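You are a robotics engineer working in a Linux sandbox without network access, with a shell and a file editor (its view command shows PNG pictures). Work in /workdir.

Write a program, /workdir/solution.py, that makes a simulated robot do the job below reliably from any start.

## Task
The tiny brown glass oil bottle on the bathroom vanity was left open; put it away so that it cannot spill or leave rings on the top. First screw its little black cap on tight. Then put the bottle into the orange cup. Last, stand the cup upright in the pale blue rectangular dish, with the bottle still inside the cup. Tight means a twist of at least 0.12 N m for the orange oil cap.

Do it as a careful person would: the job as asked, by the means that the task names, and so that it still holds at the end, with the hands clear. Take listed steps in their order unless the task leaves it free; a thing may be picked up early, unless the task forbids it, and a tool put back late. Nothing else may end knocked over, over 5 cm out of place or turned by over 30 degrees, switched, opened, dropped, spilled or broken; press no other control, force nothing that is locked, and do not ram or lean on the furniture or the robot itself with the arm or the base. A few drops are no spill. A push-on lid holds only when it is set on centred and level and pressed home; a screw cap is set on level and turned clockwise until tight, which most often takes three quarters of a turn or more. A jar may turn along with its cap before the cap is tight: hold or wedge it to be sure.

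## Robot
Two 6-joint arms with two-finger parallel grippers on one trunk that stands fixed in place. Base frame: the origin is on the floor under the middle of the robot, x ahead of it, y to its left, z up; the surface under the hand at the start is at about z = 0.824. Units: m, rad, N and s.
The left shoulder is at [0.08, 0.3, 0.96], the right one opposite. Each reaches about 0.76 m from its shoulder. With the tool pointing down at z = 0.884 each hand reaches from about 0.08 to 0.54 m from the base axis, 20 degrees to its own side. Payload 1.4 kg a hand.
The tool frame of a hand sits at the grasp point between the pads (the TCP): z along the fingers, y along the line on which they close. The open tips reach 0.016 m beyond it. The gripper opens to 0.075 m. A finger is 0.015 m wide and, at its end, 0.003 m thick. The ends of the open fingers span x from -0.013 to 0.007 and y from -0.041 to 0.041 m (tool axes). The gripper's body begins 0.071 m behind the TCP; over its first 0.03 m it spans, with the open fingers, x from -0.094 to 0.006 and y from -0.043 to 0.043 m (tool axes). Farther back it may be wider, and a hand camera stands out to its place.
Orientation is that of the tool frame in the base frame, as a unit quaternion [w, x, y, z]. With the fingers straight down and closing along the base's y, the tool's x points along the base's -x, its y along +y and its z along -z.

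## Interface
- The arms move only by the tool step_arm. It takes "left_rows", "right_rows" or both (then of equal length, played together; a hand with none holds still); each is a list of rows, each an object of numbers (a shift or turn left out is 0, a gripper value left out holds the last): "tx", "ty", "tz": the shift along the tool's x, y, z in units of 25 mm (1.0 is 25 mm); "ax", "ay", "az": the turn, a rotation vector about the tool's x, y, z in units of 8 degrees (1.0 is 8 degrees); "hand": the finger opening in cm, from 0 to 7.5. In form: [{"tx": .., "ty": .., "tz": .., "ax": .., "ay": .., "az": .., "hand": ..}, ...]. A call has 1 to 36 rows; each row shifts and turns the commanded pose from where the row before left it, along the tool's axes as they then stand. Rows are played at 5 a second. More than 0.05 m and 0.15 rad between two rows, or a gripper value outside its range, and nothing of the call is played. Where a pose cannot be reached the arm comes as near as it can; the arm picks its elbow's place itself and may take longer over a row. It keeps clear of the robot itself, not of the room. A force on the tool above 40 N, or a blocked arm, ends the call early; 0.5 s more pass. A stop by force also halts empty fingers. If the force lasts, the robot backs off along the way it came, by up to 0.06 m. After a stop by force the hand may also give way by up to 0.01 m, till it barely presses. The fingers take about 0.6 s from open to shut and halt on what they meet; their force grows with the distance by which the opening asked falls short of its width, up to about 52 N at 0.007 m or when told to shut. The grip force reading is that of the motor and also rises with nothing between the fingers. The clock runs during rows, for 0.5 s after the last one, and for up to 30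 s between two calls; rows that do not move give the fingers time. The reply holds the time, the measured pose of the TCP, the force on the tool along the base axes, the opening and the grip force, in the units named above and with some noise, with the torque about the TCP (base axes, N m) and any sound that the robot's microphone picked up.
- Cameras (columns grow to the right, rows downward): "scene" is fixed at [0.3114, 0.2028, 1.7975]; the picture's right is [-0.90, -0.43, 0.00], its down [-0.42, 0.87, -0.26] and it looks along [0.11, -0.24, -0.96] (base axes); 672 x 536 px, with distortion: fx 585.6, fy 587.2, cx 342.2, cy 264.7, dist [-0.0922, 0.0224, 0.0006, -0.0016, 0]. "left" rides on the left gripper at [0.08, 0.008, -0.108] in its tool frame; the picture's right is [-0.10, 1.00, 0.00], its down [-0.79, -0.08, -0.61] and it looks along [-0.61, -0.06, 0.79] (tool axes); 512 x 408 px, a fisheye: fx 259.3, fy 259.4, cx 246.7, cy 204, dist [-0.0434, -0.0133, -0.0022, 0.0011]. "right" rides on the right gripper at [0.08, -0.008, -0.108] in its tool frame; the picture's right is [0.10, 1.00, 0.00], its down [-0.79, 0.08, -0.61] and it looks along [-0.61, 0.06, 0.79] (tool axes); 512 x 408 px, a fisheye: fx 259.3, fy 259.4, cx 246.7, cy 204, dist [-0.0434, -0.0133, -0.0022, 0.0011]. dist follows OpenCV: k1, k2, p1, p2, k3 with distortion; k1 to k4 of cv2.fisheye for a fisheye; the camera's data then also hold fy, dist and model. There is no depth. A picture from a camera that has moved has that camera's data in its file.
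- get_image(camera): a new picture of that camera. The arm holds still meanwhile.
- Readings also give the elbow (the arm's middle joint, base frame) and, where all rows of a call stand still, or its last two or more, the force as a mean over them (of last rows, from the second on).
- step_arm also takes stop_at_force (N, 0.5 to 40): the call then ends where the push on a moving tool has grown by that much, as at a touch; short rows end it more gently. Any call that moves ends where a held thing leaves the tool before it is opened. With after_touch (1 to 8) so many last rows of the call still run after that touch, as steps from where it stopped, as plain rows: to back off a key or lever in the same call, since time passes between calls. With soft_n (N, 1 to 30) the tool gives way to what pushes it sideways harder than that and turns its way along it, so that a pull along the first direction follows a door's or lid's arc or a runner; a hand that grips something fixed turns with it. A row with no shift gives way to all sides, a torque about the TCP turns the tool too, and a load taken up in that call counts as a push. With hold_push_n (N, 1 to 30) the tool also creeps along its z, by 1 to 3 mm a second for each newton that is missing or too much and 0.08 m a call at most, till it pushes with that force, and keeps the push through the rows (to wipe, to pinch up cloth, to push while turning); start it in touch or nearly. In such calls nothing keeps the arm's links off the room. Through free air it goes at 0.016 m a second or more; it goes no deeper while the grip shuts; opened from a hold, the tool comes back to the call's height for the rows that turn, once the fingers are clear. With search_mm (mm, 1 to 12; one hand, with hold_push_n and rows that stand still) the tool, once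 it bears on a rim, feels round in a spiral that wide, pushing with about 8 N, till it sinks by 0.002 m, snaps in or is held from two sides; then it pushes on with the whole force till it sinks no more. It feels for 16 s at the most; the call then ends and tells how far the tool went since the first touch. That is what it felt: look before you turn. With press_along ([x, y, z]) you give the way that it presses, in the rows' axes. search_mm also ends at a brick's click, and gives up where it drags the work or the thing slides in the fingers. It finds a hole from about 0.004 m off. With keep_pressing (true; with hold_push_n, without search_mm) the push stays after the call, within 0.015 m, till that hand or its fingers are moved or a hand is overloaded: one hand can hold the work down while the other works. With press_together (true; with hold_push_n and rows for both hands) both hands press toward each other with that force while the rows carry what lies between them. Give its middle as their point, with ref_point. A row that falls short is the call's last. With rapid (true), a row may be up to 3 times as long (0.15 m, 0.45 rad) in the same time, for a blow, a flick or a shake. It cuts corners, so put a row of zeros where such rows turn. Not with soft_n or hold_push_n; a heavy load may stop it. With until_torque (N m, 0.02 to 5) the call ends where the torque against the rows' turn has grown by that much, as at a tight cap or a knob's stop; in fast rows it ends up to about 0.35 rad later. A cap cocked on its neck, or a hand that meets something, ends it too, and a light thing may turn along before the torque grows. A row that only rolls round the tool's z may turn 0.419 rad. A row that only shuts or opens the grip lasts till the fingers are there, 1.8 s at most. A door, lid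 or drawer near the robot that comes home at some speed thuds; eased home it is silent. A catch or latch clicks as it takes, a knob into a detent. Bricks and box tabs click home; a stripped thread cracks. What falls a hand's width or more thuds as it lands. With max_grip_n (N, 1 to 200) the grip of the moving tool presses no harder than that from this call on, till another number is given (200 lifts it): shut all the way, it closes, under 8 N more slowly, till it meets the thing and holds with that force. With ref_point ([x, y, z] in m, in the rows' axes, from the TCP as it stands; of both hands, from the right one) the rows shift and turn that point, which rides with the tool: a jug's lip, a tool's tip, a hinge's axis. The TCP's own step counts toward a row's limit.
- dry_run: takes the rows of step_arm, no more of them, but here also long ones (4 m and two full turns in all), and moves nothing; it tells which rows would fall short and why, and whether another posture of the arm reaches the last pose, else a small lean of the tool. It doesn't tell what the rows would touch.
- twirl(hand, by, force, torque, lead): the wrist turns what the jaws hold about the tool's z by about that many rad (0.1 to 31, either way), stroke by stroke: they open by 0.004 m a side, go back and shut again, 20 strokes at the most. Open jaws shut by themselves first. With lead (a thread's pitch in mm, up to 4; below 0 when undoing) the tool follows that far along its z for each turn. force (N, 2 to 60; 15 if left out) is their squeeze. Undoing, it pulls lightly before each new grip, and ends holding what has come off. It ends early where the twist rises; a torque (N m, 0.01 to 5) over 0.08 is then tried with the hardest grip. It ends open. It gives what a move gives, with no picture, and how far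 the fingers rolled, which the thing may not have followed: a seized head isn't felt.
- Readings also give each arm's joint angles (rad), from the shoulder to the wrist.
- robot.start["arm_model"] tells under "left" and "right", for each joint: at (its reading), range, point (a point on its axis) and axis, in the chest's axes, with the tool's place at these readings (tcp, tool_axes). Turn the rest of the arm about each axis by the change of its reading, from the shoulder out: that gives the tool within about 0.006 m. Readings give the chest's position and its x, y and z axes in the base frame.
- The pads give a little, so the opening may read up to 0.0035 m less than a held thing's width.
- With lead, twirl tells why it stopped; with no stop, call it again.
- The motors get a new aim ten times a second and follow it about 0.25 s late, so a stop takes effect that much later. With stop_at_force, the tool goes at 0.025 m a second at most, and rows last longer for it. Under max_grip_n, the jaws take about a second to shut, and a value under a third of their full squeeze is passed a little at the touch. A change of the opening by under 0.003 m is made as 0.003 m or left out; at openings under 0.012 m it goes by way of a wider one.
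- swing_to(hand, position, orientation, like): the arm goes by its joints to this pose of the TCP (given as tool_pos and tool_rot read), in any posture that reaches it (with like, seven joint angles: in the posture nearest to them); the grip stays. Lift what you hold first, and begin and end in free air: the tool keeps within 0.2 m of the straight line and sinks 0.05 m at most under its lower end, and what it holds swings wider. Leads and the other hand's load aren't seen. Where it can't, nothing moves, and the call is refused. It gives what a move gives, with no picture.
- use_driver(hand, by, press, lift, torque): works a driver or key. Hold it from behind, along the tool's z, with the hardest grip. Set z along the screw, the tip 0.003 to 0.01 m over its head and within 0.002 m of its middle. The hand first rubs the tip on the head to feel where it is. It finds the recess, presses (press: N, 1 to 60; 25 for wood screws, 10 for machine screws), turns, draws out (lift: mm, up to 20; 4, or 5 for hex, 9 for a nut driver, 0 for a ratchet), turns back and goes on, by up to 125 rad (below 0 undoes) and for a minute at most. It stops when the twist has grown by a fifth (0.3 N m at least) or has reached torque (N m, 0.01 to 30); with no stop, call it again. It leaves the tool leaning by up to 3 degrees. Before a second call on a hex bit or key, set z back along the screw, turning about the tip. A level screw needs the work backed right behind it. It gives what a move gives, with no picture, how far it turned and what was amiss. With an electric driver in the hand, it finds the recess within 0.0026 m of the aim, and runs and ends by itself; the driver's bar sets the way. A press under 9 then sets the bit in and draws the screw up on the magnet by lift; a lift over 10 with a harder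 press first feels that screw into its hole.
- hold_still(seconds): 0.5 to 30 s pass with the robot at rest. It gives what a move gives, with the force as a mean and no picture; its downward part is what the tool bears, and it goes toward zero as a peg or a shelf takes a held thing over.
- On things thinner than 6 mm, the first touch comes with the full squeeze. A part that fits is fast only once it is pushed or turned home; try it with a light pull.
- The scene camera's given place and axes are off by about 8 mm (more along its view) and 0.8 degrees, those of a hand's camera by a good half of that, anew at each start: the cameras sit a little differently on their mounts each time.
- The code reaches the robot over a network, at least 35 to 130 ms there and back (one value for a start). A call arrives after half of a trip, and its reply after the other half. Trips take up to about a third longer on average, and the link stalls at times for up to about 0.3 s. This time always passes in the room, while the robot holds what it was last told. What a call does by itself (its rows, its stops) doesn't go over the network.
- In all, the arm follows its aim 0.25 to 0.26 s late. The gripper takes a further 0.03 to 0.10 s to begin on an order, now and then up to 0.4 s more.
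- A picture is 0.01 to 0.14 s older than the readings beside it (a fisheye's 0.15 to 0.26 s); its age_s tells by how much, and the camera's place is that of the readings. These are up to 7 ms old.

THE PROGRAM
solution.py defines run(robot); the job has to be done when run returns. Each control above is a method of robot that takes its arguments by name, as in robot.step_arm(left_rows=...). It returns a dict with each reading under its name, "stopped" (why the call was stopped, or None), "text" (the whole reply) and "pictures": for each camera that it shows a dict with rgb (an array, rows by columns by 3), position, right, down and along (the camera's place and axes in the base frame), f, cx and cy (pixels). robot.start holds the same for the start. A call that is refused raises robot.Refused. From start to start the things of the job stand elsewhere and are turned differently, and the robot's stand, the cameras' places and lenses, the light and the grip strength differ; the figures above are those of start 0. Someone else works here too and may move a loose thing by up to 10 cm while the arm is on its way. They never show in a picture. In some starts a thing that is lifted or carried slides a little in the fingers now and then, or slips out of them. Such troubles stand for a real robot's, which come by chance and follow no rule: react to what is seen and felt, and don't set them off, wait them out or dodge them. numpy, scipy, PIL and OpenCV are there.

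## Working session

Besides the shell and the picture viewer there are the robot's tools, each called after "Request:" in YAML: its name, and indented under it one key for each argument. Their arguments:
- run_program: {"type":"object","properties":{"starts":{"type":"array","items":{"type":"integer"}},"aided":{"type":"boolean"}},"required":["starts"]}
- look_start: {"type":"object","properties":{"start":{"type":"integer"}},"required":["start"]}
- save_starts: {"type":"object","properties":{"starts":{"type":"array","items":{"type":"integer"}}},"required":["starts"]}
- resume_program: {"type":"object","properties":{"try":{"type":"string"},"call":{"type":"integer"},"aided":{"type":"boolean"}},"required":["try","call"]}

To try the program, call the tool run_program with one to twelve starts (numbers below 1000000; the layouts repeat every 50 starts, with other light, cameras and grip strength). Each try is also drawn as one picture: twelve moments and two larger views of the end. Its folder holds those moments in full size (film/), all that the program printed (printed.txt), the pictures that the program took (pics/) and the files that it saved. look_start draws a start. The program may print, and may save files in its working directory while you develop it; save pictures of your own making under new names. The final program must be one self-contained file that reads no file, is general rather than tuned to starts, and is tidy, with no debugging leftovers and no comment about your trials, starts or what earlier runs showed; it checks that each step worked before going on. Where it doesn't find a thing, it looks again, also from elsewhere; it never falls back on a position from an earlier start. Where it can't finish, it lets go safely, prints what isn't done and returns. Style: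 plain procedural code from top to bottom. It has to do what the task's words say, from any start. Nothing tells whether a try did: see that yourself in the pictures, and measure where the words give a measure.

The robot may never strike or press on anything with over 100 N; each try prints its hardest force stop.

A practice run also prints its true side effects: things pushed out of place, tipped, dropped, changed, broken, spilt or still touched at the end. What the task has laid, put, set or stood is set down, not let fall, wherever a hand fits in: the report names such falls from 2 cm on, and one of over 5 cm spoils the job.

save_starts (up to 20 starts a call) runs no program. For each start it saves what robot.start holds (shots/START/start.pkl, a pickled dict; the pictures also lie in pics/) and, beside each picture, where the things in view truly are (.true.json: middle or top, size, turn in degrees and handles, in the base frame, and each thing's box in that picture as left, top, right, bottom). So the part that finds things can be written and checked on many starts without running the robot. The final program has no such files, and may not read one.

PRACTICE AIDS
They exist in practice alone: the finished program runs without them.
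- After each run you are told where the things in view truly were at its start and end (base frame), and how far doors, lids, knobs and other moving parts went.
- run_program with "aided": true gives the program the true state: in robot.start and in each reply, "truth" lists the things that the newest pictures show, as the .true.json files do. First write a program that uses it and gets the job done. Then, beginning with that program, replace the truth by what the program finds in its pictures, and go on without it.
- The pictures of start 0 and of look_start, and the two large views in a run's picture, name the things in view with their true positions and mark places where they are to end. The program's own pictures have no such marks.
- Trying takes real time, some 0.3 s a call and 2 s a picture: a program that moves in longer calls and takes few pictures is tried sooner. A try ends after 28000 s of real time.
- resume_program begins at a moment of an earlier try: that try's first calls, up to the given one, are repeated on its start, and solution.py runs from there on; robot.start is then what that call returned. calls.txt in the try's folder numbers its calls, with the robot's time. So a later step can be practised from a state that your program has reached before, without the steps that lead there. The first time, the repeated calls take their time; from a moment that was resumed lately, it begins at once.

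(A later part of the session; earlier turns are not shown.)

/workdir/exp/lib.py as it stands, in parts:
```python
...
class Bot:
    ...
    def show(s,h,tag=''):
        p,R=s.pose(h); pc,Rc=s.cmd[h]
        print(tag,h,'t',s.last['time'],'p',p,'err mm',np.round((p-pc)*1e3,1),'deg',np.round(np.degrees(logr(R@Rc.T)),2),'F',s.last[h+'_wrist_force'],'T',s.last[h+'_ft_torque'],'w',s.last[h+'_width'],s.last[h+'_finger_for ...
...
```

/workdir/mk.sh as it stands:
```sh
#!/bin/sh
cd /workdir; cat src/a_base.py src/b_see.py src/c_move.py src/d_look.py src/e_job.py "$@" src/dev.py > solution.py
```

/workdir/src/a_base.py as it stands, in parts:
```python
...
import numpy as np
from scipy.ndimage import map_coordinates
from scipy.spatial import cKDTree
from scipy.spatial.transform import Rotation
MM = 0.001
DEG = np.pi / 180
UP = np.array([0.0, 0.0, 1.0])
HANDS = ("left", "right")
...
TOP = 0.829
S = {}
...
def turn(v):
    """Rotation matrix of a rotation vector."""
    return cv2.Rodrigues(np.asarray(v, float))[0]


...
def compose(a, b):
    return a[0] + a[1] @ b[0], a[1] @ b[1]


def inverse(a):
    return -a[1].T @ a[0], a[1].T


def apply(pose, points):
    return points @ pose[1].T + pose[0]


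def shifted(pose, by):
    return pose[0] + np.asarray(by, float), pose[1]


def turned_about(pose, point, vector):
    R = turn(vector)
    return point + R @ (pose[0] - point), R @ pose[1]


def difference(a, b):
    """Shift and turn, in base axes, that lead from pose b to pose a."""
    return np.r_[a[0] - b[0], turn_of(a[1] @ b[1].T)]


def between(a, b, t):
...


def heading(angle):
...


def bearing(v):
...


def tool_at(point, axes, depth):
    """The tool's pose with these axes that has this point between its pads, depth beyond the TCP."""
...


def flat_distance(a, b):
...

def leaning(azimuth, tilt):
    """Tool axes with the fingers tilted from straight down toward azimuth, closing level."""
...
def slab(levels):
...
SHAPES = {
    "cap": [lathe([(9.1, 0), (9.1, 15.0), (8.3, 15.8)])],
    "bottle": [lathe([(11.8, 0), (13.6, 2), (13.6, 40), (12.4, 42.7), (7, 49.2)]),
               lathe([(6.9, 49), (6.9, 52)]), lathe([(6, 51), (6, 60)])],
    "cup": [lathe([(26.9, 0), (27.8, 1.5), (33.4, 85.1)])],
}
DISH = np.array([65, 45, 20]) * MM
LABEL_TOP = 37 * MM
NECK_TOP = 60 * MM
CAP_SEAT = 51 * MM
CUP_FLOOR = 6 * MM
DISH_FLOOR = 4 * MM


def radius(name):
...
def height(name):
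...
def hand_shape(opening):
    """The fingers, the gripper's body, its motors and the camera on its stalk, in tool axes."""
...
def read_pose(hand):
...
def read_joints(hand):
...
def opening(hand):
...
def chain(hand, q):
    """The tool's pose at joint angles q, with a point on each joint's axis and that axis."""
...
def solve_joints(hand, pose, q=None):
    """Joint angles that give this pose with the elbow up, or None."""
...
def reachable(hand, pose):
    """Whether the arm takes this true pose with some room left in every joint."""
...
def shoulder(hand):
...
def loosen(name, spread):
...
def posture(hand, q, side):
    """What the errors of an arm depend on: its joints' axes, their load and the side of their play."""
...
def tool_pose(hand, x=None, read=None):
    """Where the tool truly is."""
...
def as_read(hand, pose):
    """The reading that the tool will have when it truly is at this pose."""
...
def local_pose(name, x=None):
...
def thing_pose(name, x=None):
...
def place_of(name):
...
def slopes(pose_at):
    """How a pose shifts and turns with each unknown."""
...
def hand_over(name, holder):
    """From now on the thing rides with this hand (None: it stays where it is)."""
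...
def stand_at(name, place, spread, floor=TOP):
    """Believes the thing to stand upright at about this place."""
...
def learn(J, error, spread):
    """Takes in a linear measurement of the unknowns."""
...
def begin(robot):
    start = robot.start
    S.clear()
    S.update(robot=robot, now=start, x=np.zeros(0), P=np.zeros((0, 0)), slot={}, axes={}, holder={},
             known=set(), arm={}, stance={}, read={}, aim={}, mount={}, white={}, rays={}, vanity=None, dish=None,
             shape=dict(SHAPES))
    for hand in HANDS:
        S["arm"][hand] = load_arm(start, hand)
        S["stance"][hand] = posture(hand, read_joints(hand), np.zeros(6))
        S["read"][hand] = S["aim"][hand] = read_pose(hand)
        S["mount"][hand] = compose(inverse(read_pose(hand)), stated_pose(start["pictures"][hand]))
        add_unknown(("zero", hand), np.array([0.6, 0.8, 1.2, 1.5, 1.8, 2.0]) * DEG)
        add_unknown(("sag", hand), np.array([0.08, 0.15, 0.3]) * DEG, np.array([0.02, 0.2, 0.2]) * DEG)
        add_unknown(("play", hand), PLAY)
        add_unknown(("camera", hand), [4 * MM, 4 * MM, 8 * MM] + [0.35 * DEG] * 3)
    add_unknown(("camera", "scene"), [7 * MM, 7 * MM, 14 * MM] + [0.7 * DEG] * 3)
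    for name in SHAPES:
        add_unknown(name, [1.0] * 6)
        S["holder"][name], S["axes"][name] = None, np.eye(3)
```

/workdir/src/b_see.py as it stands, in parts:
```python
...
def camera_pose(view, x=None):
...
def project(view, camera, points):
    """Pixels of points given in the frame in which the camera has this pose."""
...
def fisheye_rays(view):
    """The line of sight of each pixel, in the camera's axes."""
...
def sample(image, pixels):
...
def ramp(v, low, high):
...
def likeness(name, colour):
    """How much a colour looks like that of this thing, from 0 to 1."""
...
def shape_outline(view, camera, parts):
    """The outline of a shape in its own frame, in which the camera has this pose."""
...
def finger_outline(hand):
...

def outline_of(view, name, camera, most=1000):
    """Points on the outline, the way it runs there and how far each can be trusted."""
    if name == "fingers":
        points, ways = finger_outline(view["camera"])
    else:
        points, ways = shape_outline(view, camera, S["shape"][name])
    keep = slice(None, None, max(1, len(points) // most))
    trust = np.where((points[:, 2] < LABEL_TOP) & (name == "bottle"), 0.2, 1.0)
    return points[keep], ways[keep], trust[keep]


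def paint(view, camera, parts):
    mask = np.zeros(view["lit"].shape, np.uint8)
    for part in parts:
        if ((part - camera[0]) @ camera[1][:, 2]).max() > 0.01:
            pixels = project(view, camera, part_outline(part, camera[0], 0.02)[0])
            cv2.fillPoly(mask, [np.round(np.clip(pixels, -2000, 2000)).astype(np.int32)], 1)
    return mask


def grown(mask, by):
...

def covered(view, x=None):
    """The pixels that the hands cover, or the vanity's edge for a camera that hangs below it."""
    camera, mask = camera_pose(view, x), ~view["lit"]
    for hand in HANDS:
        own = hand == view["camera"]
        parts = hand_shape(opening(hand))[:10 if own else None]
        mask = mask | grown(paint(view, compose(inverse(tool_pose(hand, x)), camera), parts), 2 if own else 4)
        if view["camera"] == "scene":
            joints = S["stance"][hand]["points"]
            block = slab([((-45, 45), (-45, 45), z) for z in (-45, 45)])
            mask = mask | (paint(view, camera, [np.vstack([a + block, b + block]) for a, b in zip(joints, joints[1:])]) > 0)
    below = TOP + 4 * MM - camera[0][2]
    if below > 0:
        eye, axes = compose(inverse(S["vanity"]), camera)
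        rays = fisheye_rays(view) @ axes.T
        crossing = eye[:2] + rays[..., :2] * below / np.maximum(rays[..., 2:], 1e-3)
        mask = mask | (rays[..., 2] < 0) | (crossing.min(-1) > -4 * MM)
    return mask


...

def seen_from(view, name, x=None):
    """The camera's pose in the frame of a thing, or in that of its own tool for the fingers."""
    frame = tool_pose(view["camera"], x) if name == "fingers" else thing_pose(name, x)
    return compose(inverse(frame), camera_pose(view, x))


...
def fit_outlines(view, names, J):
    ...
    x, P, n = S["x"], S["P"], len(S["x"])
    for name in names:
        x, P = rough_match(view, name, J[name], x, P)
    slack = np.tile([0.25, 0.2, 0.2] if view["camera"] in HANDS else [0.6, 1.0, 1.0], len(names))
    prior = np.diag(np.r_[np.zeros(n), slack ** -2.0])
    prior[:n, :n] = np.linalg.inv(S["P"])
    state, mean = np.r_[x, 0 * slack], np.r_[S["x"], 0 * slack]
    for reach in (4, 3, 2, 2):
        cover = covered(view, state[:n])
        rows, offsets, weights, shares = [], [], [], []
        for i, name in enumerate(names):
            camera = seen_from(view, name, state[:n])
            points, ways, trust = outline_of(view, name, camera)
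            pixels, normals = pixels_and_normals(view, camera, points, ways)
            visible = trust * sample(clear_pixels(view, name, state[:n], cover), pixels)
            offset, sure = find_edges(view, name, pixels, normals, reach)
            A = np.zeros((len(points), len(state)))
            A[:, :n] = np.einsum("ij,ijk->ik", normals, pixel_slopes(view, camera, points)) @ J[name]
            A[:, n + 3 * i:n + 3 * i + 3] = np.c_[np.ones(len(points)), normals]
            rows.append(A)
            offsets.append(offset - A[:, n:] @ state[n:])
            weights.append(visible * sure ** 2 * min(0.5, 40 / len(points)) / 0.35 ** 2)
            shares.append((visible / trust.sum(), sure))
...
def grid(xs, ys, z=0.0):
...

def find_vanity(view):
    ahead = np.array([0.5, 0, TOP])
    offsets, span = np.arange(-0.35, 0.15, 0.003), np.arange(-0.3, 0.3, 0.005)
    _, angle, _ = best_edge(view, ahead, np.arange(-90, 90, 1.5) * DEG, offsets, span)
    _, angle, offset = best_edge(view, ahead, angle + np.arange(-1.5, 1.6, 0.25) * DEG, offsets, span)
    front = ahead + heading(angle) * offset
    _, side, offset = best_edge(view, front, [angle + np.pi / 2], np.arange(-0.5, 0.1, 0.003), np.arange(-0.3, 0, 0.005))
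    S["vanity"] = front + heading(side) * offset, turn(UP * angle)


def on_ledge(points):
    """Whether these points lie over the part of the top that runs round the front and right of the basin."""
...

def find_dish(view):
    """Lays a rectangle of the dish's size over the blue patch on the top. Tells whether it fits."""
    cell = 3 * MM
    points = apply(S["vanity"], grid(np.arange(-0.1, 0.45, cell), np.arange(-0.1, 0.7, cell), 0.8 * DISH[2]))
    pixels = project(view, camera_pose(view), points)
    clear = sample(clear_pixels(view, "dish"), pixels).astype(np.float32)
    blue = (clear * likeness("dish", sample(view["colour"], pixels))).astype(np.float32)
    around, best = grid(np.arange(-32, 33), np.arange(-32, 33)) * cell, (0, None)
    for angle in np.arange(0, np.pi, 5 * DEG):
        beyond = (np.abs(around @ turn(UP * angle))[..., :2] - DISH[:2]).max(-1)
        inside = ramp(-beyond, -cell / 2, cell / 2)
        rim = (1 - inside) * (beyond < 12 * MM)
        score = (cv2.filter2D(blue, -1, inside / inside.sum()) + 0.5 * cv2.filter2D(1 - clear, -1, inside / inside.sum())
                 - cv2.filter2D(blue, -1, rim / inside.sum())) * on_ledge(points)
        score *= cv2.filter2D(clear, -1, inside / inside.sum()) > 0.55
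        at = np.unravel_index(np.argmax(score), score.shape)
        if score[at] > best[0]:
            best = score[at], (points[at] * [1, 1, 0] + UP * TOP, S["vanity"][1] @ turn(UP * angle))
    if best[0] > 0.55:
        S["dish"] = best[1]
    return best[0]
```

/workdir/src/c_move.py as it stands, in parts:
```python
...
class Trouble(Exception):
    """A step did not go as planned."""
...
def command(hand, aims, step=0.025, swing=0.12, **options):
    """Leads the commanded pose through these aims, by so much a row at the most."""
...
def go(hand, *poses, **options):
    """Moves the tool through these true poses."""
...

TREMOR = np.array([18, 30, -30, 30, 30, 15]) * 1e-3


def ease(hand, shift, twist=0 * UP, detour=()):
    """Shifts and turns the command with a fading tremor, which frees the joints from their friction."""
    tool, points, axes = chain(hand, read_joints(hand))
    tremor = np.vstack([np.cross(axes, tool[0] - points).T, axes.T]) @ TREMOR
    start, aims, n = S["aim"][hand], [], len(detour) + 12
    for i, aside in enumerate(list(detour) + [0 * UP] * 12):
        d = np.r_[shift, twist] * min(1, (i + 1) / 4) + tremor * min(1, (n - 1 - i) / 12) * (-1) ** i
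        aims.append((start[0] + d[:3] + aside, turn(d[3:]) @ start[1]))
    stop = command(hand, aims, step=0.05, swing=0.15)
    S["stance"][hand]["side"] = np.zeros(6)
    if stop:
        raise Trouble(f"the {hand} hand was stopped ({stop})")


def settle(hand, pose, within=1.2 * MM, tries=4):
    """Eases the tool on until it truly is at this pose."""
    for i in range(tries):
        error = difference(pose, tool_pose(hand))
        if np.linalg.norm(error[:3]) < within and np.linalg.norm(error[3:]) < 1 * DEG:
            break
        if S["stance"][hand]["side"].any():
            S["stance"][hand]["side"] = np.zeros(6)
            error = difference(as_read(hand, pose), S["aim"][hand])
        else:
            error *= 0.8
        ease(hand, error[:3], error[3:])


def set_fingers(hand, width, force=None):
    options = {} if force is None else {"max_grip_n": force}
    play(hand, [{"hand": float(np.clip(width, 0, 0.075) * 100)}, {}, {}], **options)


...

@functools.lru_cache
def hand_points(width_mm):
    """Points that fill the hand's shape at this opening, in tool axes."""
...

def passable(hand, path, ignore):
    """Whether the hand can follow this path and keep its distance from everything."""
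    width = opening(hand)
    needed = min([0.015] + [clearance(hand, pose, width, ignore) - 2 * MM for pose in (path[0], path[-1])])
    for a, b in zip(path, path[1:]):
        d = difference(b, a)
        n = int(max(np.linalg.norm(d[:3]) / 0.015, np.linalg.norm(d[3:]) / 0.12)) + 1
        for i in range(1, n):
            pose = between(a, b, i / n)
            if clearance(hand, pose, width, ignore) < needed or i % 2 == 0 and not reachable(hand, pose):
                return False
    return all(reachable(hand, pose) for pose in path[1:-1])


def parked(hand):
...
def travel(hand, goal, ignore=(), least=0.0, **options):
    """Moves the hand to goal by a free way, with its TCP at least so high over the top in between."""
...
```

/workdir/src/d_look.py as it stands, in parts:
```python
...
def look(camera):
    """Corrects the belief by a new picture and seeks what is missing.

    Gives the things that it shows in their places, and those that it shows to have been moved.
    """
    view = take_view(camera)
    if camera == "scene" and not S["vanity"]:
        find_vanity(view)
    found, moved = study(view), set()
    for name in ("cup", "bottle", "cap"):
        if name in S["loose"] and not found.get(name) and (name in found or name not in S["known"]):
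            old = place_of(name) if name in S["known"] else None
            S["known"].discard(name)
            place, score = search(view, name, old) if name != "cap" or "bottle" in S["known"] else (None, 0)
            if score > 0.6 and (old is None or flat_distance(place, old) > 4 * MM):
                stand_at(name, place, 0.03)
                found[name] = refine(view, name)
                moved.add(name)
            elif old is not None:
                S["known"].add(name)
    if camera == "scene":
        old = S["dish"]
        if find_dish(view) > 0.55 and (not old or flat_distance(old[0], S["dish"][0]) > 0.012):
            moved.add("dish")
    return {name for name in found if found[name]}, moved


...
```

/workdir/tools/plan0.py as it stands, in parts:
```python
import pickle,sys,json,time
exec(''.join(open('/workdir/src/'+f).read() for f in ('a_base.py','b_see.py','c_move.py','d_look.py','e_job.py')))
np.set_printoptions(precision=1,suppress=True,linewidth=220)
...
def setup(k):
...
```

```bash
cd /workdir; cp -r src src_bak1; python - <<'E'
s=open('src/a_base.py').read()
s=s.replace("from scipy.spatial import cKDTree","from scipy.spatial import ConvexHull")
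s=s.replace("from scipy.ndimage import map_coordinates","from scipy.ndimage import gaussian_filter, map_coordinates")
s=s.replace("CAP_SEAT = 51 * MM","CAP_SEAT = 50.5 * MM")
s=s.replace("shape=dict(SHAPES))","shape=dict(SHAPES), loose=set(SHAPES), grip={}, taken_from={})")
open('src/a_base.py','w').write(s)

s=open('src/b_see.py').read()
old=s[s.index('def outline_of('):s.index('def paint(')]
new='''def outline_of(view, name, camera, most=1000):
    """Points on the outline, the way it runs there and how far each can be trusted."""
    if name == "fingers":
        points, ways = finger_outline(view["camera"])
    else:
        points, ways = shape_outline(view, camera, S["shape"][name])
    holder = S["holder"].get(name)
    if holder and name != "cup" and (holder != view["camera"] or S["grip"][holder] is GRIPS["body"]):
        low, high = S["grip"][holder]["bare"]
        bare = (points[:, 2] > low) & (points[:, 2] < high)
        if bare.sum() > 4:
            points, ways = points[bare], ways[bare]
    keep = slice(None, None, max(1, len(points) // most))
    trust = np.where((points[:, 2] < LABEL_TOP) & (name == "bottle"), 0.2, 1.0)
    return points[keep], ways[keep], trust[keep]


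'''
s=s.replace(old,new)
old=s[s.index('def covered('):s.index('def seen_from(')]
new='''def covered(view, name, x):
    """The pixels where the hands hide this thing, or the vanity's edge does for a camera that hangs below it."""
    camera, mask = camera_pose(view, x), ~view["lit"]
    for hand in HANDS:
        own = hand == view["camera"]
        if own or hand != S["holder"].get(name) or name == "cup" or view["camera"] == "scene":
            parts = hand_shape(opening(hand))[:10 if own else None]
            mask = mask | grown(paint(view, compose(inverse(tool_pose(hand, x)), camera), parts), 2 if own else 4)
        if view["camera"] == "scene":
            joints = S["stance"][hand]["points"]
            block = slab([((-45, 45), (-45, 45), z) for z in (-45, 45)])
            mask = mask | (paint(view, camera, [np.vstack([a + block, b + block]) for a, b in zip(joints, joints[1:])]) > 0)
    below = TOP + 4 * MM - camera[0][2]
    if below > 0:
        eye, axes = compose(inverse(S["vanity"]), camera)
        rays = fisheye_rays(view) @ axes.T
        crossing = eye[:2] + rays[..., :2] * below / np.maximum(rays[..., 2:], 1e-3)
        mask = mask | (rays[..., 2] < 0) | (crossing.min(-1) > -4 * MM)
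    return mask


def clear_pixels(view, name, x=None):
    """Where the outline of this thing, or of the fingers, can show."""
    camera = camera_pose(view, x)
    hidden = ~view["lit"] if name == "fingers" else covered(view, name, x)
    for other in S["known"] - {name}:
        pose = thing_pose(other, x)
        if other == "cup" and name in S["known"]:
            place = thing_pose(name, x)[0]
            if flat_distance(place, camera[0]) < flat_distance(pose[0], camera[0]) - radius("cup"):
                continue
        hidden = hidden | grown(paint(view, compose(inverse(pose), camera), S["shape"][other]), 2)
    return (~hidden).astype(np.uint8)


'''
s=s.replace(old,new)
s=s.replace("        cover = covered(view, state[:n])\n","").replace("clear_pixels(view, name, state[:n], cover)","clear_pixels(view, name, state[:n])")
old=s[s.index('def find_dish('):]
new='''def dish_scores(view, points, angles):
    """How well a rectangle of the dish's size, at each of these points and turns, covers the blue patch."""
    pixels = project(view, camera_pose(view), points + UP * 0.8 * DISH[2])
    clear = sample(clear_pixels(view, "dish"), pixels).astype(np.float32)
    blue = (clear * likeness("dish", sample(view["colour"], pixels))).astype(np.float32)
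    scores = []
    for angle in angles:
        beyond = (np.abs(grid(*[np.arange(-32, 33) * DISH_CELL] * 2) @ turn(UP * angle))[..., :2] - DISH[:2]).max(-1)
        inside = ramp(-beyond, -DISH_CELL / 2, DISH_CELL / 2)
        rim = (1 - inside) * (beyond < 12 * MM)
        visible = cv2.filter2D(clear, -1, inside / inside.sum())
        scores.append(cv2.filter2D(blue, -1, (inside - rim) / inside.sum()) + 0.5 * (1 - visible))
    return np.array(scores)


def find_dish(view):
    """Keeps the dish where it was thought while that fits the picture. Tells whether it was found elsewhere."""
    points = apply(S["vanity"], grid(np.arange(-0.1, 0.45, DISH_CELL), np.arange(-0.1, 0.7, DISH_CELL)))
    angles = np.arange(0, np.pi, 5 * DEG)
    scores = dish_scores(view, points, angles) * on_ledge(points)
    best = np.unravel_index(np.argmax(scores), scores.shape)
    if S["dish"]:
        steps = np.arange(-36, 37) * DISH_CELL
        if dish_scores(view, apply(S["dish"], grid(steps, steps)), [0])[0, 35:38, 35:38].max() > scores[best] - 0.05:
            return False
    if scores[best] < 0.6:
        return False
    S["dish"] = points[best[1:]], S["vanity"][1] @ turn(UP * angles[best[0]])
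    return True
'''
s=s.replace(old,new)
open('src/b_see.py','w').write(s)
s=open('src/a_base.py').read()
s=s.replace("DISH_FLOOR = 4 * MM\n","DISH_FLOOR = 4 * MM\nDISH_CELL = 3 * MM\n")
open('src/a_base.py','w').write(s)

s=open('src/d_look.py').read()
old=s[s.index('    if camera == "scene":\n        old = S["dish"]'):s.index('    return {name for name in found')]
s=s.replace(old,'''    if camera == "scene" and find_dish(view):
        moved.add("dish")
''')
s=s.replace('''    find_vanity(view)
    find_dish(view)
''','''    find_vanity(view)
    S["dish"] = None
    find_dish(view)
''')
open('src/d_look.py','w').write(s)

s=open('src/c_move.py').read()
old=s[s.index('def settle(hand'):s.index('def set_fingers')]
new='''def settle(hand, pose, within=1.2 * MM, tries=4):
    """Eases the tool on through free air until it truly is at this pose."""
    for _ in range(tries):
        error = difference(pose, tool_pose(hand))
        if np.linalg.norm(error[:3] * [1, 1, 0.6]) < within and np.linalg.norm(error[3:]) < 1.2 * DEG:
            break
        S["stance"][hand]["side"] = np.zeros(6)
        error = difference(as_read(hand, pose), S["aim"][hand])
        ease(hand, error[:3], error[3:])
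        if np.linalg.norm(read_pose(hand)[0] - S["aim"][hand][0]) > 0.009:
            raise Trouble(f"the {hand} hand is held up by something")
        S["aim"][hand] = between(S["aim"][hand], read_pose(hand), 0.7)


'''
s=s.replace(old,new)
old=s[s.index('def ease(hand'):s.index('def settle(')]
new='''def ease(hand, shift, twist=0 * UP):
    """Shifts and turns the command with a fading tremor, which frees the joints from their friction."""
    tool, points, axes = chain(hand, read_joints(hand))
    tremor = np.vstack([np.cross(axes, tool[0] - points).T, axes.T]) @ TREMOR
    start, aims = S["aim"][hand], []
    for i in range(1, 15):
        d = np.r_[shift, twist] * min(1, i / 5) + tremor * (1 - i / 14) * (-1) ** i
        aims.append((start[0] + d[:3], turn(d[3:]) @ start[1]))
    stop = command(hand, aims, step=0.048, swing=0.148)
    S["stance"][hand]["side"] = np.zeros(6)
    if stop:
        raise Trouble(f"the {hand} hand was stopped ({stop})")


'''
s=s.replace(old,new).replace("TREMOR = np.array([18, 30, -30, 30, 30, 15]) * 1e-3","TREMOR = np.array([16, 28, -28, 28, 28, 14]) * 1e-3")
old=s[s.index('@functools.lru_cache\ndef hand_points'):s.index('def passable(')]
new='''def spread_over(part, spacing):
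    """A lattice of points through a part that has eight corners."""
    block = part.reshape(2, 2, 2, 3)
    for axis in range(3):
        low, high = block.take([0], axis), block.take([1], axis)
        steps = np.linspace(0, 1, int(np.linalg.norm(high - low, axis=-1).max() / spacing) + 2)
        block = np.concatenate([low + (high - low) * t for t in steps], axis)
    return block


@functools.lru_cache
def hand_model(width_mm):
    """Points that fill the hand at this opening, points along its edges and its parts' faces, in tool axes."""
    parts, edges = hand_shape(width_mm * MM), []
    for part in parts:
        block = spread_over(part, 0.005)
        ends = sum((i == 0) | (i == i.max()) for i in np.indices(block.shape[:3]))
        edges.append(block[ends > 1])
    return {"fill": np.vstack([spread_over(part, 0.012).reshape(-1, 3) for part in parts]), "edges": np.vstack(edges),
            "faces": np.array([ConvexHull(part).equations for part in parts])}


def least_gap(beyond):
    """The least distance to a convex body, given how far each point lies beyond each of its faces."""
    return (np.linalg.norm(np.maximum(beyond, 0), axis=1) + np.minimum(beyond.max(1), 0)).min()


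def gap_to_things(points, ignore=()):
    gaps = [least_gap(np.abs(apply(inverse(S["dish"]), points)) - DISH)] if S["dish"] and "dish" not in ignore else []
    for name in S["known"] - set(ignore):
        v = points - place_of(name)
        gaps.append(least_gap(np.c_[np.hypot(v[:, 0], v[:, 1]) - radius(name), v[:, 2] - height(name)]))
    return min(gaps + [1.0])


def gap_between_hands(first, second):
    """The distance between two hands, each given by its pose and opening."""
    gaps = [0.05]
    for (pose, width), (other, other_width) in ((first, second), (second, first)):
        points = apply(compose(inverse(other), pose), hand_model(round(width / MM))["edges"])
        points = points[(np.abs(points - [0, 0, -0.09]) < [0.14, 0.1, 0.14]).all(1)]
        if len(points):
            faces = hand_model(round(other_width / MM))["faces"]
            gaps.append((faces[..., :3] @ points.T + faces[..., 3:]).max(1).min())
    return min(gaps)


def clearance(hand, pose, width, ignore=(), partner=None):
    """How near the hand, at this pose and opening, comes to the vanity, the things and the other hand."""
    fill, other = hand_model(round(width / MM))["fill"], HANDS[hand == "left"]
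    held = [name for name in S["holder"] if S["holder"][name] == hand]
    gap = gap_to_things(apply(pose, fill), [*ignore, *held])
    if S["vanity"]:
        behind_tips = apply(compose(inverse(S["vanity"]), pose), fill[fill[:, 2] < -0.02])
        gap = min(gap, least_gap(behind_tips * [-1, -1, 1]))
    return min(gap, gap_between_hands((pose, width), partner or (tool_pose(other), opening(other))))


'''
s=s.replace(old,new)
open('src/c_move.py','w').write(s)
E
cat > src/e_job.py <<'E'
# ---------------------------------------------------------------- taking and setting down
# A grip: its height on the thing, its depth beyond the TCP, the opening before it, the width it should meet,
# its force, and the heights between which the thing stands out of the fingers.

GRIPS = {
    "cap": {"thing": "cap", "height": 14 * MM, "depth": 8 * MM, "open": 0.034, "width": 0.0182, "force": 35,
            "bare": (-1, 2 * MM)},
    "waist": {"thing": "bottle", "height": 27 * MM, "depth": 5 * MM, "open": 0.054, "width": 0.027, "force": 35,
              "bare": (44 * MM, 1)},
    "body": {"thing": "bottle", "height": 19 * MM, "depth": 7 * MM, "open": 0.05, "width": 0.027, "force": 50,
             "bare": (44 * MM, 1)},
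    "top": {"thing": "bottle", "height": 64 * MM, "depth": 8 * MM, "open": 0.03, "width": 0.0182, "force": 42,
            "bare": (-1, 48 * MM)},
    "cup": {"thing": "cup", "height": 68 * MM, "depth": 2 * MM, "open": 0.075, "width": 0.064, "force": 12},
}


def grip_pose(grip, place, azimuth, tilt):
    return tool_at(place + UP * grip["height"], leaning(azimuth, tilt), grip["depth"])


def azimuth_of(pose):
    return bearing(pose[1][:, 2] - pose[1][:, 0])


def way_in(grip, azimuth):
    """Where the hand looks from before it closes in, and where it stops on the way, from the grip's pose."""
    if grip is GRIPS["cup"]:
        return [UP * 0.03 - heading(azimuth) * 0.06, UP * 0.008 - heading(azimuth) * 0.035]
    return [UP * 0.07, UP * 0.03] if grip["width"] > 0.02 else [UP * 0.05, UP * 0.018]


def room_for(hand, grip, place, azimuth, tilt, offsets=(), ignore=(), partner=None):
    """The clearance of a grip on a thing at this place, also at these offsets from it; negative if out of reach."""
    poses = [shifted(grip_pose(grip, place, azimuth, tilt), offset) for offset in [0 * UP, *offsets]]
    if not all(reachable(hand, pose) for pose in poses[::-1]):
        return -1.0
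    return min(clearance(hand, pose, grip["open"], (grip["thing"], *ignore), partner) for pose in poses)


def best_azimuth(hand, grip, place, tilt, lift, taking=True, ignore=()):
    """The best side from which to grip a thing at this place and lift it so far, as merit and azimuth."""
    radial = bearing(place - shoulder(hand))
    best = (-1.0, radial)
    for swing in sorted(np.arange(-60, 61, 10) * DEG, key=abs):
        cost = 0.008 * abs(swing)
        if 0.025 - cost > best[0]:
            offsets = (way_in(grip, radial + swing) if taking else []) + [UP * lift]
            gap = room_for(hand, grip, place, radial + swing, tilt, offsets, ignore)
            if gap > 0.008:
                best = max(best, (min(gap, 0.025) - cost, radial + swing))
    return best


def plan_carry(hands, grip, goal, lift, tilts, ignore=()):
    """The hand, tilt and first azimuth that suit both taking a thing and bringing it down at goal, or None."""
    plans = []
    for hand in hands:
        for rank, tilt in enumerate(np.array(tilts) * DEG):
            first, azimuth = best_azimuth(hand, grip, place_of(grip["thing"]), tilt, lift)
            second = first if goal is None or first == -1 else best_azimuth(hand, grip, goal, tilt, lift, False, ignore)[0]
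            if second > -1:
                plans.append((min(first, second) - 0.001 * rank, hand, tilt, azimuth))
                if min(first, second) > 0.02:
                    break
    return max(plans)[1:] if plans else None


def take_up(hand, grip):
    """The thing now rides with the hand, whose fingers have drawn it to their middle."""
    name = grip["thing"]
    S["loose"].discard(name)
    S["grip"][hand], S["taken_from"][name] = grip, (place_of(name), azimuth_of(tool_pose(hand)))
    hand_over(name, hand)
    loosen(name, [0.7 * MM, 4 * MM, 0.7 * MM, 2 * DEG, 1 * DEG, 2 * DEG])
    foot, axes = local_pose(name)
    J = slopes(lambda x: local_pose(name, x))
    lean = np.cross(axes[:, 2], [0, 1, 0]) @ J[3:]
    learn(np.array([J[1] + grip["height"] * lean, lean]),
          -np.array([foot[1] + grip["height"] * axes[1, 2], axes[1, 2]]), [0.3 * MM, 0.4 * DEG])


def allow_sliding(name, by, tipping):
    """Lets the next picture move a held thing along the pads and tip it about the grip."""
    s, foot = S["slot"][name], local_pose(name)[0]
    pivot = UP * S["grip"][S["holder"][name]]["depth"]
    ways = np.array([[by, 0, 0, 0, 0, 0], [0, 0, by, 0, 0, 0],
                     np.r_[np.cross([0, 1, 0], foot - pivot), 0, 1, 0] * tipping])
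    S["P"][s, s] += ways.T @ ways


def holds(hand, grip):
    return abs(opening(hand) - grip["width"]) < (0.008 if grip is GRIPS["cup"] else 0.003)


def grasp(hand, grip, azimuth, tilt):
    """Closes in on a thing under the eye of the hand's camera and grips it."""
    name = grip["thing"]
    far, near = way_in(grip, azimuth)
    set_fingers(hand, grip["open"])
    travel(hand, shifted(grip_pose(grip, place_of(name), azimuth, tilt), far))
    seen, moved = look(hand)
    if moved or look("scene")[1]:
        raise Trouble("something has been moved")
    if name not in seen:
        raise Trouble(f"the {name} is not where it was")
    for offset, step in ((near, 0.01), (0 * UP, 0.005)):
        pose = shifted(grip_pose(grip, place_of(name), azimuth, tilt), offset)
        go(hand, pose, step=step)
        settle(hand, pose, 2 * MM, 2)
        if look(hand)[1]:
            go(hand, shifted(pose, far - offset), step=0.008)
            raise Trouble("something has been moved")
    settle(hand, grip_pose(grip, place_of(name), azimuth, tilt), (2.5 if grip is GRIPS["cup"] else 1.3) * MM, 2)
    set_fingers(hand, 0, grip["force"])
    take_up(hand, grip)
    if not holds(hand, grip):
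        raise Trouble(f"the fingers did not close on the {name}")


def bringing(name, place, azimuth, axis=UP):
    """The pose of the hand that holds a thing which puts it on this place, along this axis."""
    foot, axes = thing_pose(name)
    pose = turned_about(tool_pose(S["holder"][name]), foot, np.cross(axes[:, 2], axis))
    swing = (azimuth - azimuth_of(pose) + np.pi) % (2 * np.pi) - np.pi
    return shifted(turned_about(pose, foot, axis * swing), place - foot)


def lower(name, place, azimuth):
    """Lowers a held thing onto this place until it stands."""
    hand = S["holder"][name]
    go(hand, bringing(name, place + UP * 0.007, azimuth), step=0.006)
    settle(hand, bringing(name, place + UP * 0.005, azimuth), 2 * MM, 2)
    ease(hand, -UP * (place_of(name)[2] - place[2] + 0.003))
    if place_of(name)[2] > place[2] + 0.006:
        raise Trouble(f"the {name} does not come down")


def release(hand, floor=TOP):
    """Opens the fingers on a thing that stands, and draws the hand back."""
    grip, pose = S["grip"].pop(hand), tool_pose(hand)
    place = place_of(grip["thing"])
    set_fingers(hand, grip["open"])
    stand_at(grip["thing"], place, 3 * MM, floor)
    S["loose"].add(grip["thing"])
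    go(hand, *[shifted(pose, offset) for offset in way_in(grip, azimuth_of(pose))[::-1]], step=0.008)


E
cat > src/f_cap.py <<'E'
# ---------------------------------------------------------------- capping the bottle
# The right hand holds the bottle low and nearly level, with its camera hanging off the vanity's edge.
# The left hand works above it, from the side.

def turning_range(place, holder, tilt, first):
    """The longest run of azimuths, clockwise from first, at which the left hand can have the cap on the neck."""
    runs = [[]]
    for azimuth in azimuth_of(holder[0]) + np.arange(first, -136, -7.5) * DEG:
        if room_for("left", GRIPS["top"], place, azimuth, tilt, [UP * 0.035], ["cap"], holder) > 0.006:
            runs[-1].append(azimuth)
        else:
            runs.append([])
    return max(runs, key=len)[:9]


def plan_turning(place, holder, cap_tilt):
    """The azimuths for setting the cap on, and the tilt and azimuths for the strokes that tighten it, or None."""
    setting = turning_range(place, holder, cap_tilt, -90)
    if len(setting) > 1:
        for tilt in np.array([20, 25, 30, 40]) * DEG:
            stroke = turning_range(place, holder, tilt, -45)
            if len(stroke) > 4:
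                return setting[:4], tilt, stroke
    return None


def plan_hold(place, cap_tilt, least_room):
    """The azimuth and tilt at which the right hand holds a bottle at this place for capping, or None."""
    body, options = GRIPS["body"], []
    for azimuth in bearing(S["vanity"][1][:, 0]) + np.arange(25, 76, 5) * DEG:
        for tilt in (88 * DEG, 85 * DEG):
            room = room_for("right", body, place, azimuth, tilt, way_in(body, azimuth))
            if room > least_room:
                options.append((azimuth, tilt))
                break
    for azimuth, tilt in options[::-1]:
        if plan_turning(place, (grip_pose(body, place, azimuth, tilt), body["width"]), cap_tilt):
            return azimuth, tilt
    return None
E
sed -i "s/'e_job.py')))/'e_job.py','f_cap.py')))/" tools/plan0.py
cat >> tools/plan0.py <<'E'
def park_fake():
    for h in HANDS:
        p=parked(h); S['read'][h]=p; S['stance'][h]=posture(h,solve_joints(h,p),np.zeros(6))
def vf(p): return (apply(inverse(S['vanity']),p)[:2]*1e3).round()
E
cat > /tmp/t.py <<'E'
exec(open('/workdir/tools/plan0.py').read())
for k in range(30):
    r=setup(k); park_fake(); t=time.time()
    if 'cap' not in S['known']: print(k,'no cap'); continue
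    cp=plan_carry(['left'],GRIPS['cap'],None,.11,(30,35,40,45,50,55))
    ct=cp[1] if cp else 45*DEG
    b=place_of('bottle'); hp=plan_hold(b,ct,.009); out=''
    if hp:
        pt=plan_turning(b,(grip_pose(GRIPS['body'],b,*hp),.027),ct); out=f'hold {np.array(hp)/DEG} set {np.array(pt[0])[[0,-1]]/DEG} t {pt[1]/DEG:.0f} {np.array(pt[2])[[0,-1]]/DEG}'
    else:
        ok=[y for y in np.arange(.04,.3,.02) if gap_to_things(apply(S['vanity'],np.array([[.035,y,.01]])),['bottle'])>.03 and plan_hold(apply(S['vanity'],np.array([.035,y,0])),ct,.011)]
        out='drag to y '+str((np.array(ok)*1e3).round())
    print(k,'cor',(S['vanity'][0][:2]*1e3).round(),'b',vf(b),'cup',vf(place_of('cup')),'cap',vf(place_of('cap')),'dish',vf(S['dish'][0]),'| pick',cp and (np.array(cp[1:])/DEG).round(),out,f'{time.time()-t:.0f}s')
E
python /tmp/t.py
```

```text
0 cor [281. -94.] b [ 86. 126.] cup [ 30. 292.] cap [ 46. 418.] dish [194.  32.] | pick [ 30. -13.] drag to y [ 80. 100. 120. 140. 160. 180. 200. 220.] 5s
1 cor [260. -86.] b [36. 95.] cup [ 43. 328.] cap [ 67. 427.] dish [212.  49.] | pick [ 40. -53.] hold [-14.8  88. ] set [-104.8 -127.2] t 20 [ -59.8 -119.8] 1s
2 cor [292. -55.] b [ 50. 220.] cup [ 55. 367.] cap [ 68. 431.] dish [110.  62.] | pick None hold [ 0.5 88. ] set [ -89.5 -104.5] t 20 [-44.5 -97. ] 1s
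3 cor [336. -93.] b [ 48. 186.] cup [ 35. 299.] cap [ 55. 429.] dish [180.  42.] | pick [ 45. -22.] drag to y [ 40.  60.  80. 100. 120. 140. 160. 180. 200.] 5s
4 cor [361. -59.] b [ 56. 216.] cup [ 33. 330.] cap [ 62. 436.] dish [87. 55.] | pick [ 55. -28.] drag to y [] 3s
5 cor [307. -65.] b [98. 96.] cup [ 28. 344.] cap [ 50. 428.] dish [215.  41.] | pick [ 55. -59.] drag to y [ 40.  60.  80. 100. 120. 140. 160. 180. 200. 220. 240.] 5s
6 cor [288. -47.] b [104. 164.] cup [ 56. 356.] cap [ 65. 430.] dish [194.  57.] | pick [ 55. -59.] drag to y [ 40.  60.  80. 100. 120. 140. 160. 180. 200. 220. 240. 260.] 5s
7 cor [310. -55.] b [101.  85.] cup [ 35. 251.] cap [ 51. 419.] dish [210.  32.] | pick [40. -9.] drag to y [ 40.  60.  80. 100. 120. 140. 160.] 4s
8 cor [302. -56.] b [ 31. 145.] cup [ 45. 360.] cap [ 58. 425.] dish [138.  40.] | pick None hold [ 5.2 88. ] set [ -84.8 -107.2] t 20 [-39.8 -99.8] 1s
9 cor [290. -49.] b [ 38. 243.] cup [ 60. 315.] cap [ 75. 429.] dish [209.  73.] | pick [ 40. -29.] hold [10.8 88. ] set [-79.2 -86.8] t 20 [-34.2 -94.2] 0s
10 cor [307. -70.] b [ 69. 131.] cup [ 32. 347.] cap [ 47. 431.] dish [173.  38.] | pick [ 55. -59.] hold [-9.5 88. ] set [ -99.5 -114.5] t 20 [-54.5 -92. ] 1s
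11 cor [292. -64.] b [ 17. 219.] cup [ 30. 361.] cap [ 50. 439.] dish [217.  72.] | pick [ 55. -59.] hold [19. 88.] set [-71.  -93.5] t 20 [-26. -86.] 1s
12 cor [296. -83.] b [  8. 122.] cup [ 31. 262.] cap [ 42. 449.] dish [147.  71.] | pick [40. -9.] hold [-5. 88.] set [ -95.  -117.5] t 20 [ -50. -110.] 1s
13 cor [289. -67.] b [ 18. 187.] cup [ 46. 260.] cap [ 56. 443.] dish [168.  64.] | pick [40. -9.] hold [14.7 88. ] set [-75.2 -97.8] t 20 [-30.2 -90.3] 1s
14 cor [330. -95.] b [ 76. 126.] cup [ 29. 244.] cap [ 53. 435.] dish [226.  50.] | pick [ 45. -12.] drag to y [ 40. 140. 160.] 5s
15 cor [307. -48.] b [ 44. 101.] cup [ 34. 231.] cap [ 62. 416.] dish [158.  31.] | pick [40. -9.] hold [-4.5 88. ] set [ -94.5 -102. ] t 20 [ -49.5 -109.5] 1s
16 cor [301. -78.] b [ 19. 170.] cup [ 30. 276.] cap [ 49. 441.] dish [182.  56.] | pick [40. -9.] hold [11. 88.] set [ -79.  -101.5] t 20 [-34. -94.] 1s
17 cor [304. -74.] b [ 40. 173.] cup [ 29. 309.] cap [ 42. 437.] dish [114.  56.] | pick [ 40. -19.] hold [ 5. 88.] set [ -85. -100.] t 20 [ -40. -100.] 0s
18 cor [291. -66.] b [ 68. 207.] cup [ 42. 287.] cap [ 57. 440.] dish [201.  58.] | pick [40. -9.] hold [-10.  88.] set [-100.  -107.5] t 20 [-55. -85.] 0s
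19 cor [284. -64.] b [ 22. 121.] cup [ 40. 354.] cap [ 56. 445.] dish [156.  88.] | pick [ 55. -59.] hold [-6. 88.] set [ -96.  -118.5] t 20 [ -51. -111.] 1s
20 cor [289. -67.] b [ 85. 193.] cup [ 43. 282.] cap [ 56. 443.] dish [208.  59.] | pick [40. -9.] drag to y [ 40.  60.  80. 100. 120. 140. 160. 180. 200.] 4s
21 cor [ 294. -162.] b [ 42. 177.] cup [ 23. 315.] cap [ 44. 456.] dish [204.  61.] | pick [ 40. -16.] drag to y [] 6s
22 cor [294. -65.] b [106. 108.] cup [ 40. 323.] cap [ 58. 437.] dish [216.  48.] | pick [ 40. -29.] drag to y [ 40.  60.  80. 100. 120. 140. 160. 180. 200. 220. 240.] 5s
23 cor [284. -52.] b [ 78. 151.] cup [ 54. 367.] cap [ 66. 436.] dish [207.  61.] | pick None hold [-15.8  88. ] set [-105.8 -113.2] t 20 [ -60.8 -105.8] 1s
24 cor [290. -52.] b [ 62. 105.] cup [ 48. 342.] cap [ 70. 431.] dish [191.  48.] | pick [ 55. -59.] hold [-9.8 88. ] set [ -99.8 -122.2] t 20 [ -54.8 -114.8] 1s
25 cor [313. -51.] b [ 40. 138.] cup [ 32. 287.] cap [ 57. 414.] dish [207.  33.] | pick [ 40. -19.] hold [ 5.7 88. ] set [ -84.2 -106.8] t 20 [-39.2 -99.3] 1s
26 cor [367. -65.] b [ 36. 197.] cup [ 24. 273.] cap [ 52. 436.] dish [153.  63.] | pick [55. -8.] drag to y [ 40.  60.  80. 100. 120. 140. 160.] 4s
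27 cor [304. -62.] b [  9. 173.] cup [ 27. 331.] cap [ 52. 428.] dish [211.  39.] | pick [ 50. -59.] hold [15.2 88. ] set [-74.8 -97.2] t 20 [-29.8 -89.8] 1s
28 cor [302. -67.] b [ 28. 111.] cup [ 27. 362.] cap [ 47. 434.] dish [138.  71.] | pick None hold [-5.2 88. ] set [ -95.2 -117.8] t 20 [ -50.2 -110.2] 1s
29 cor [ 290. -142.] b [ 32. 210.] cup [ 53. 307.] cap [ 64. 444.] dish [194.  67.] | pick [ 40. -16.] hold [ 1.3 88. ] set [ -88.8 -111.2] t 20 [-43.7 -88.8] 1s
```

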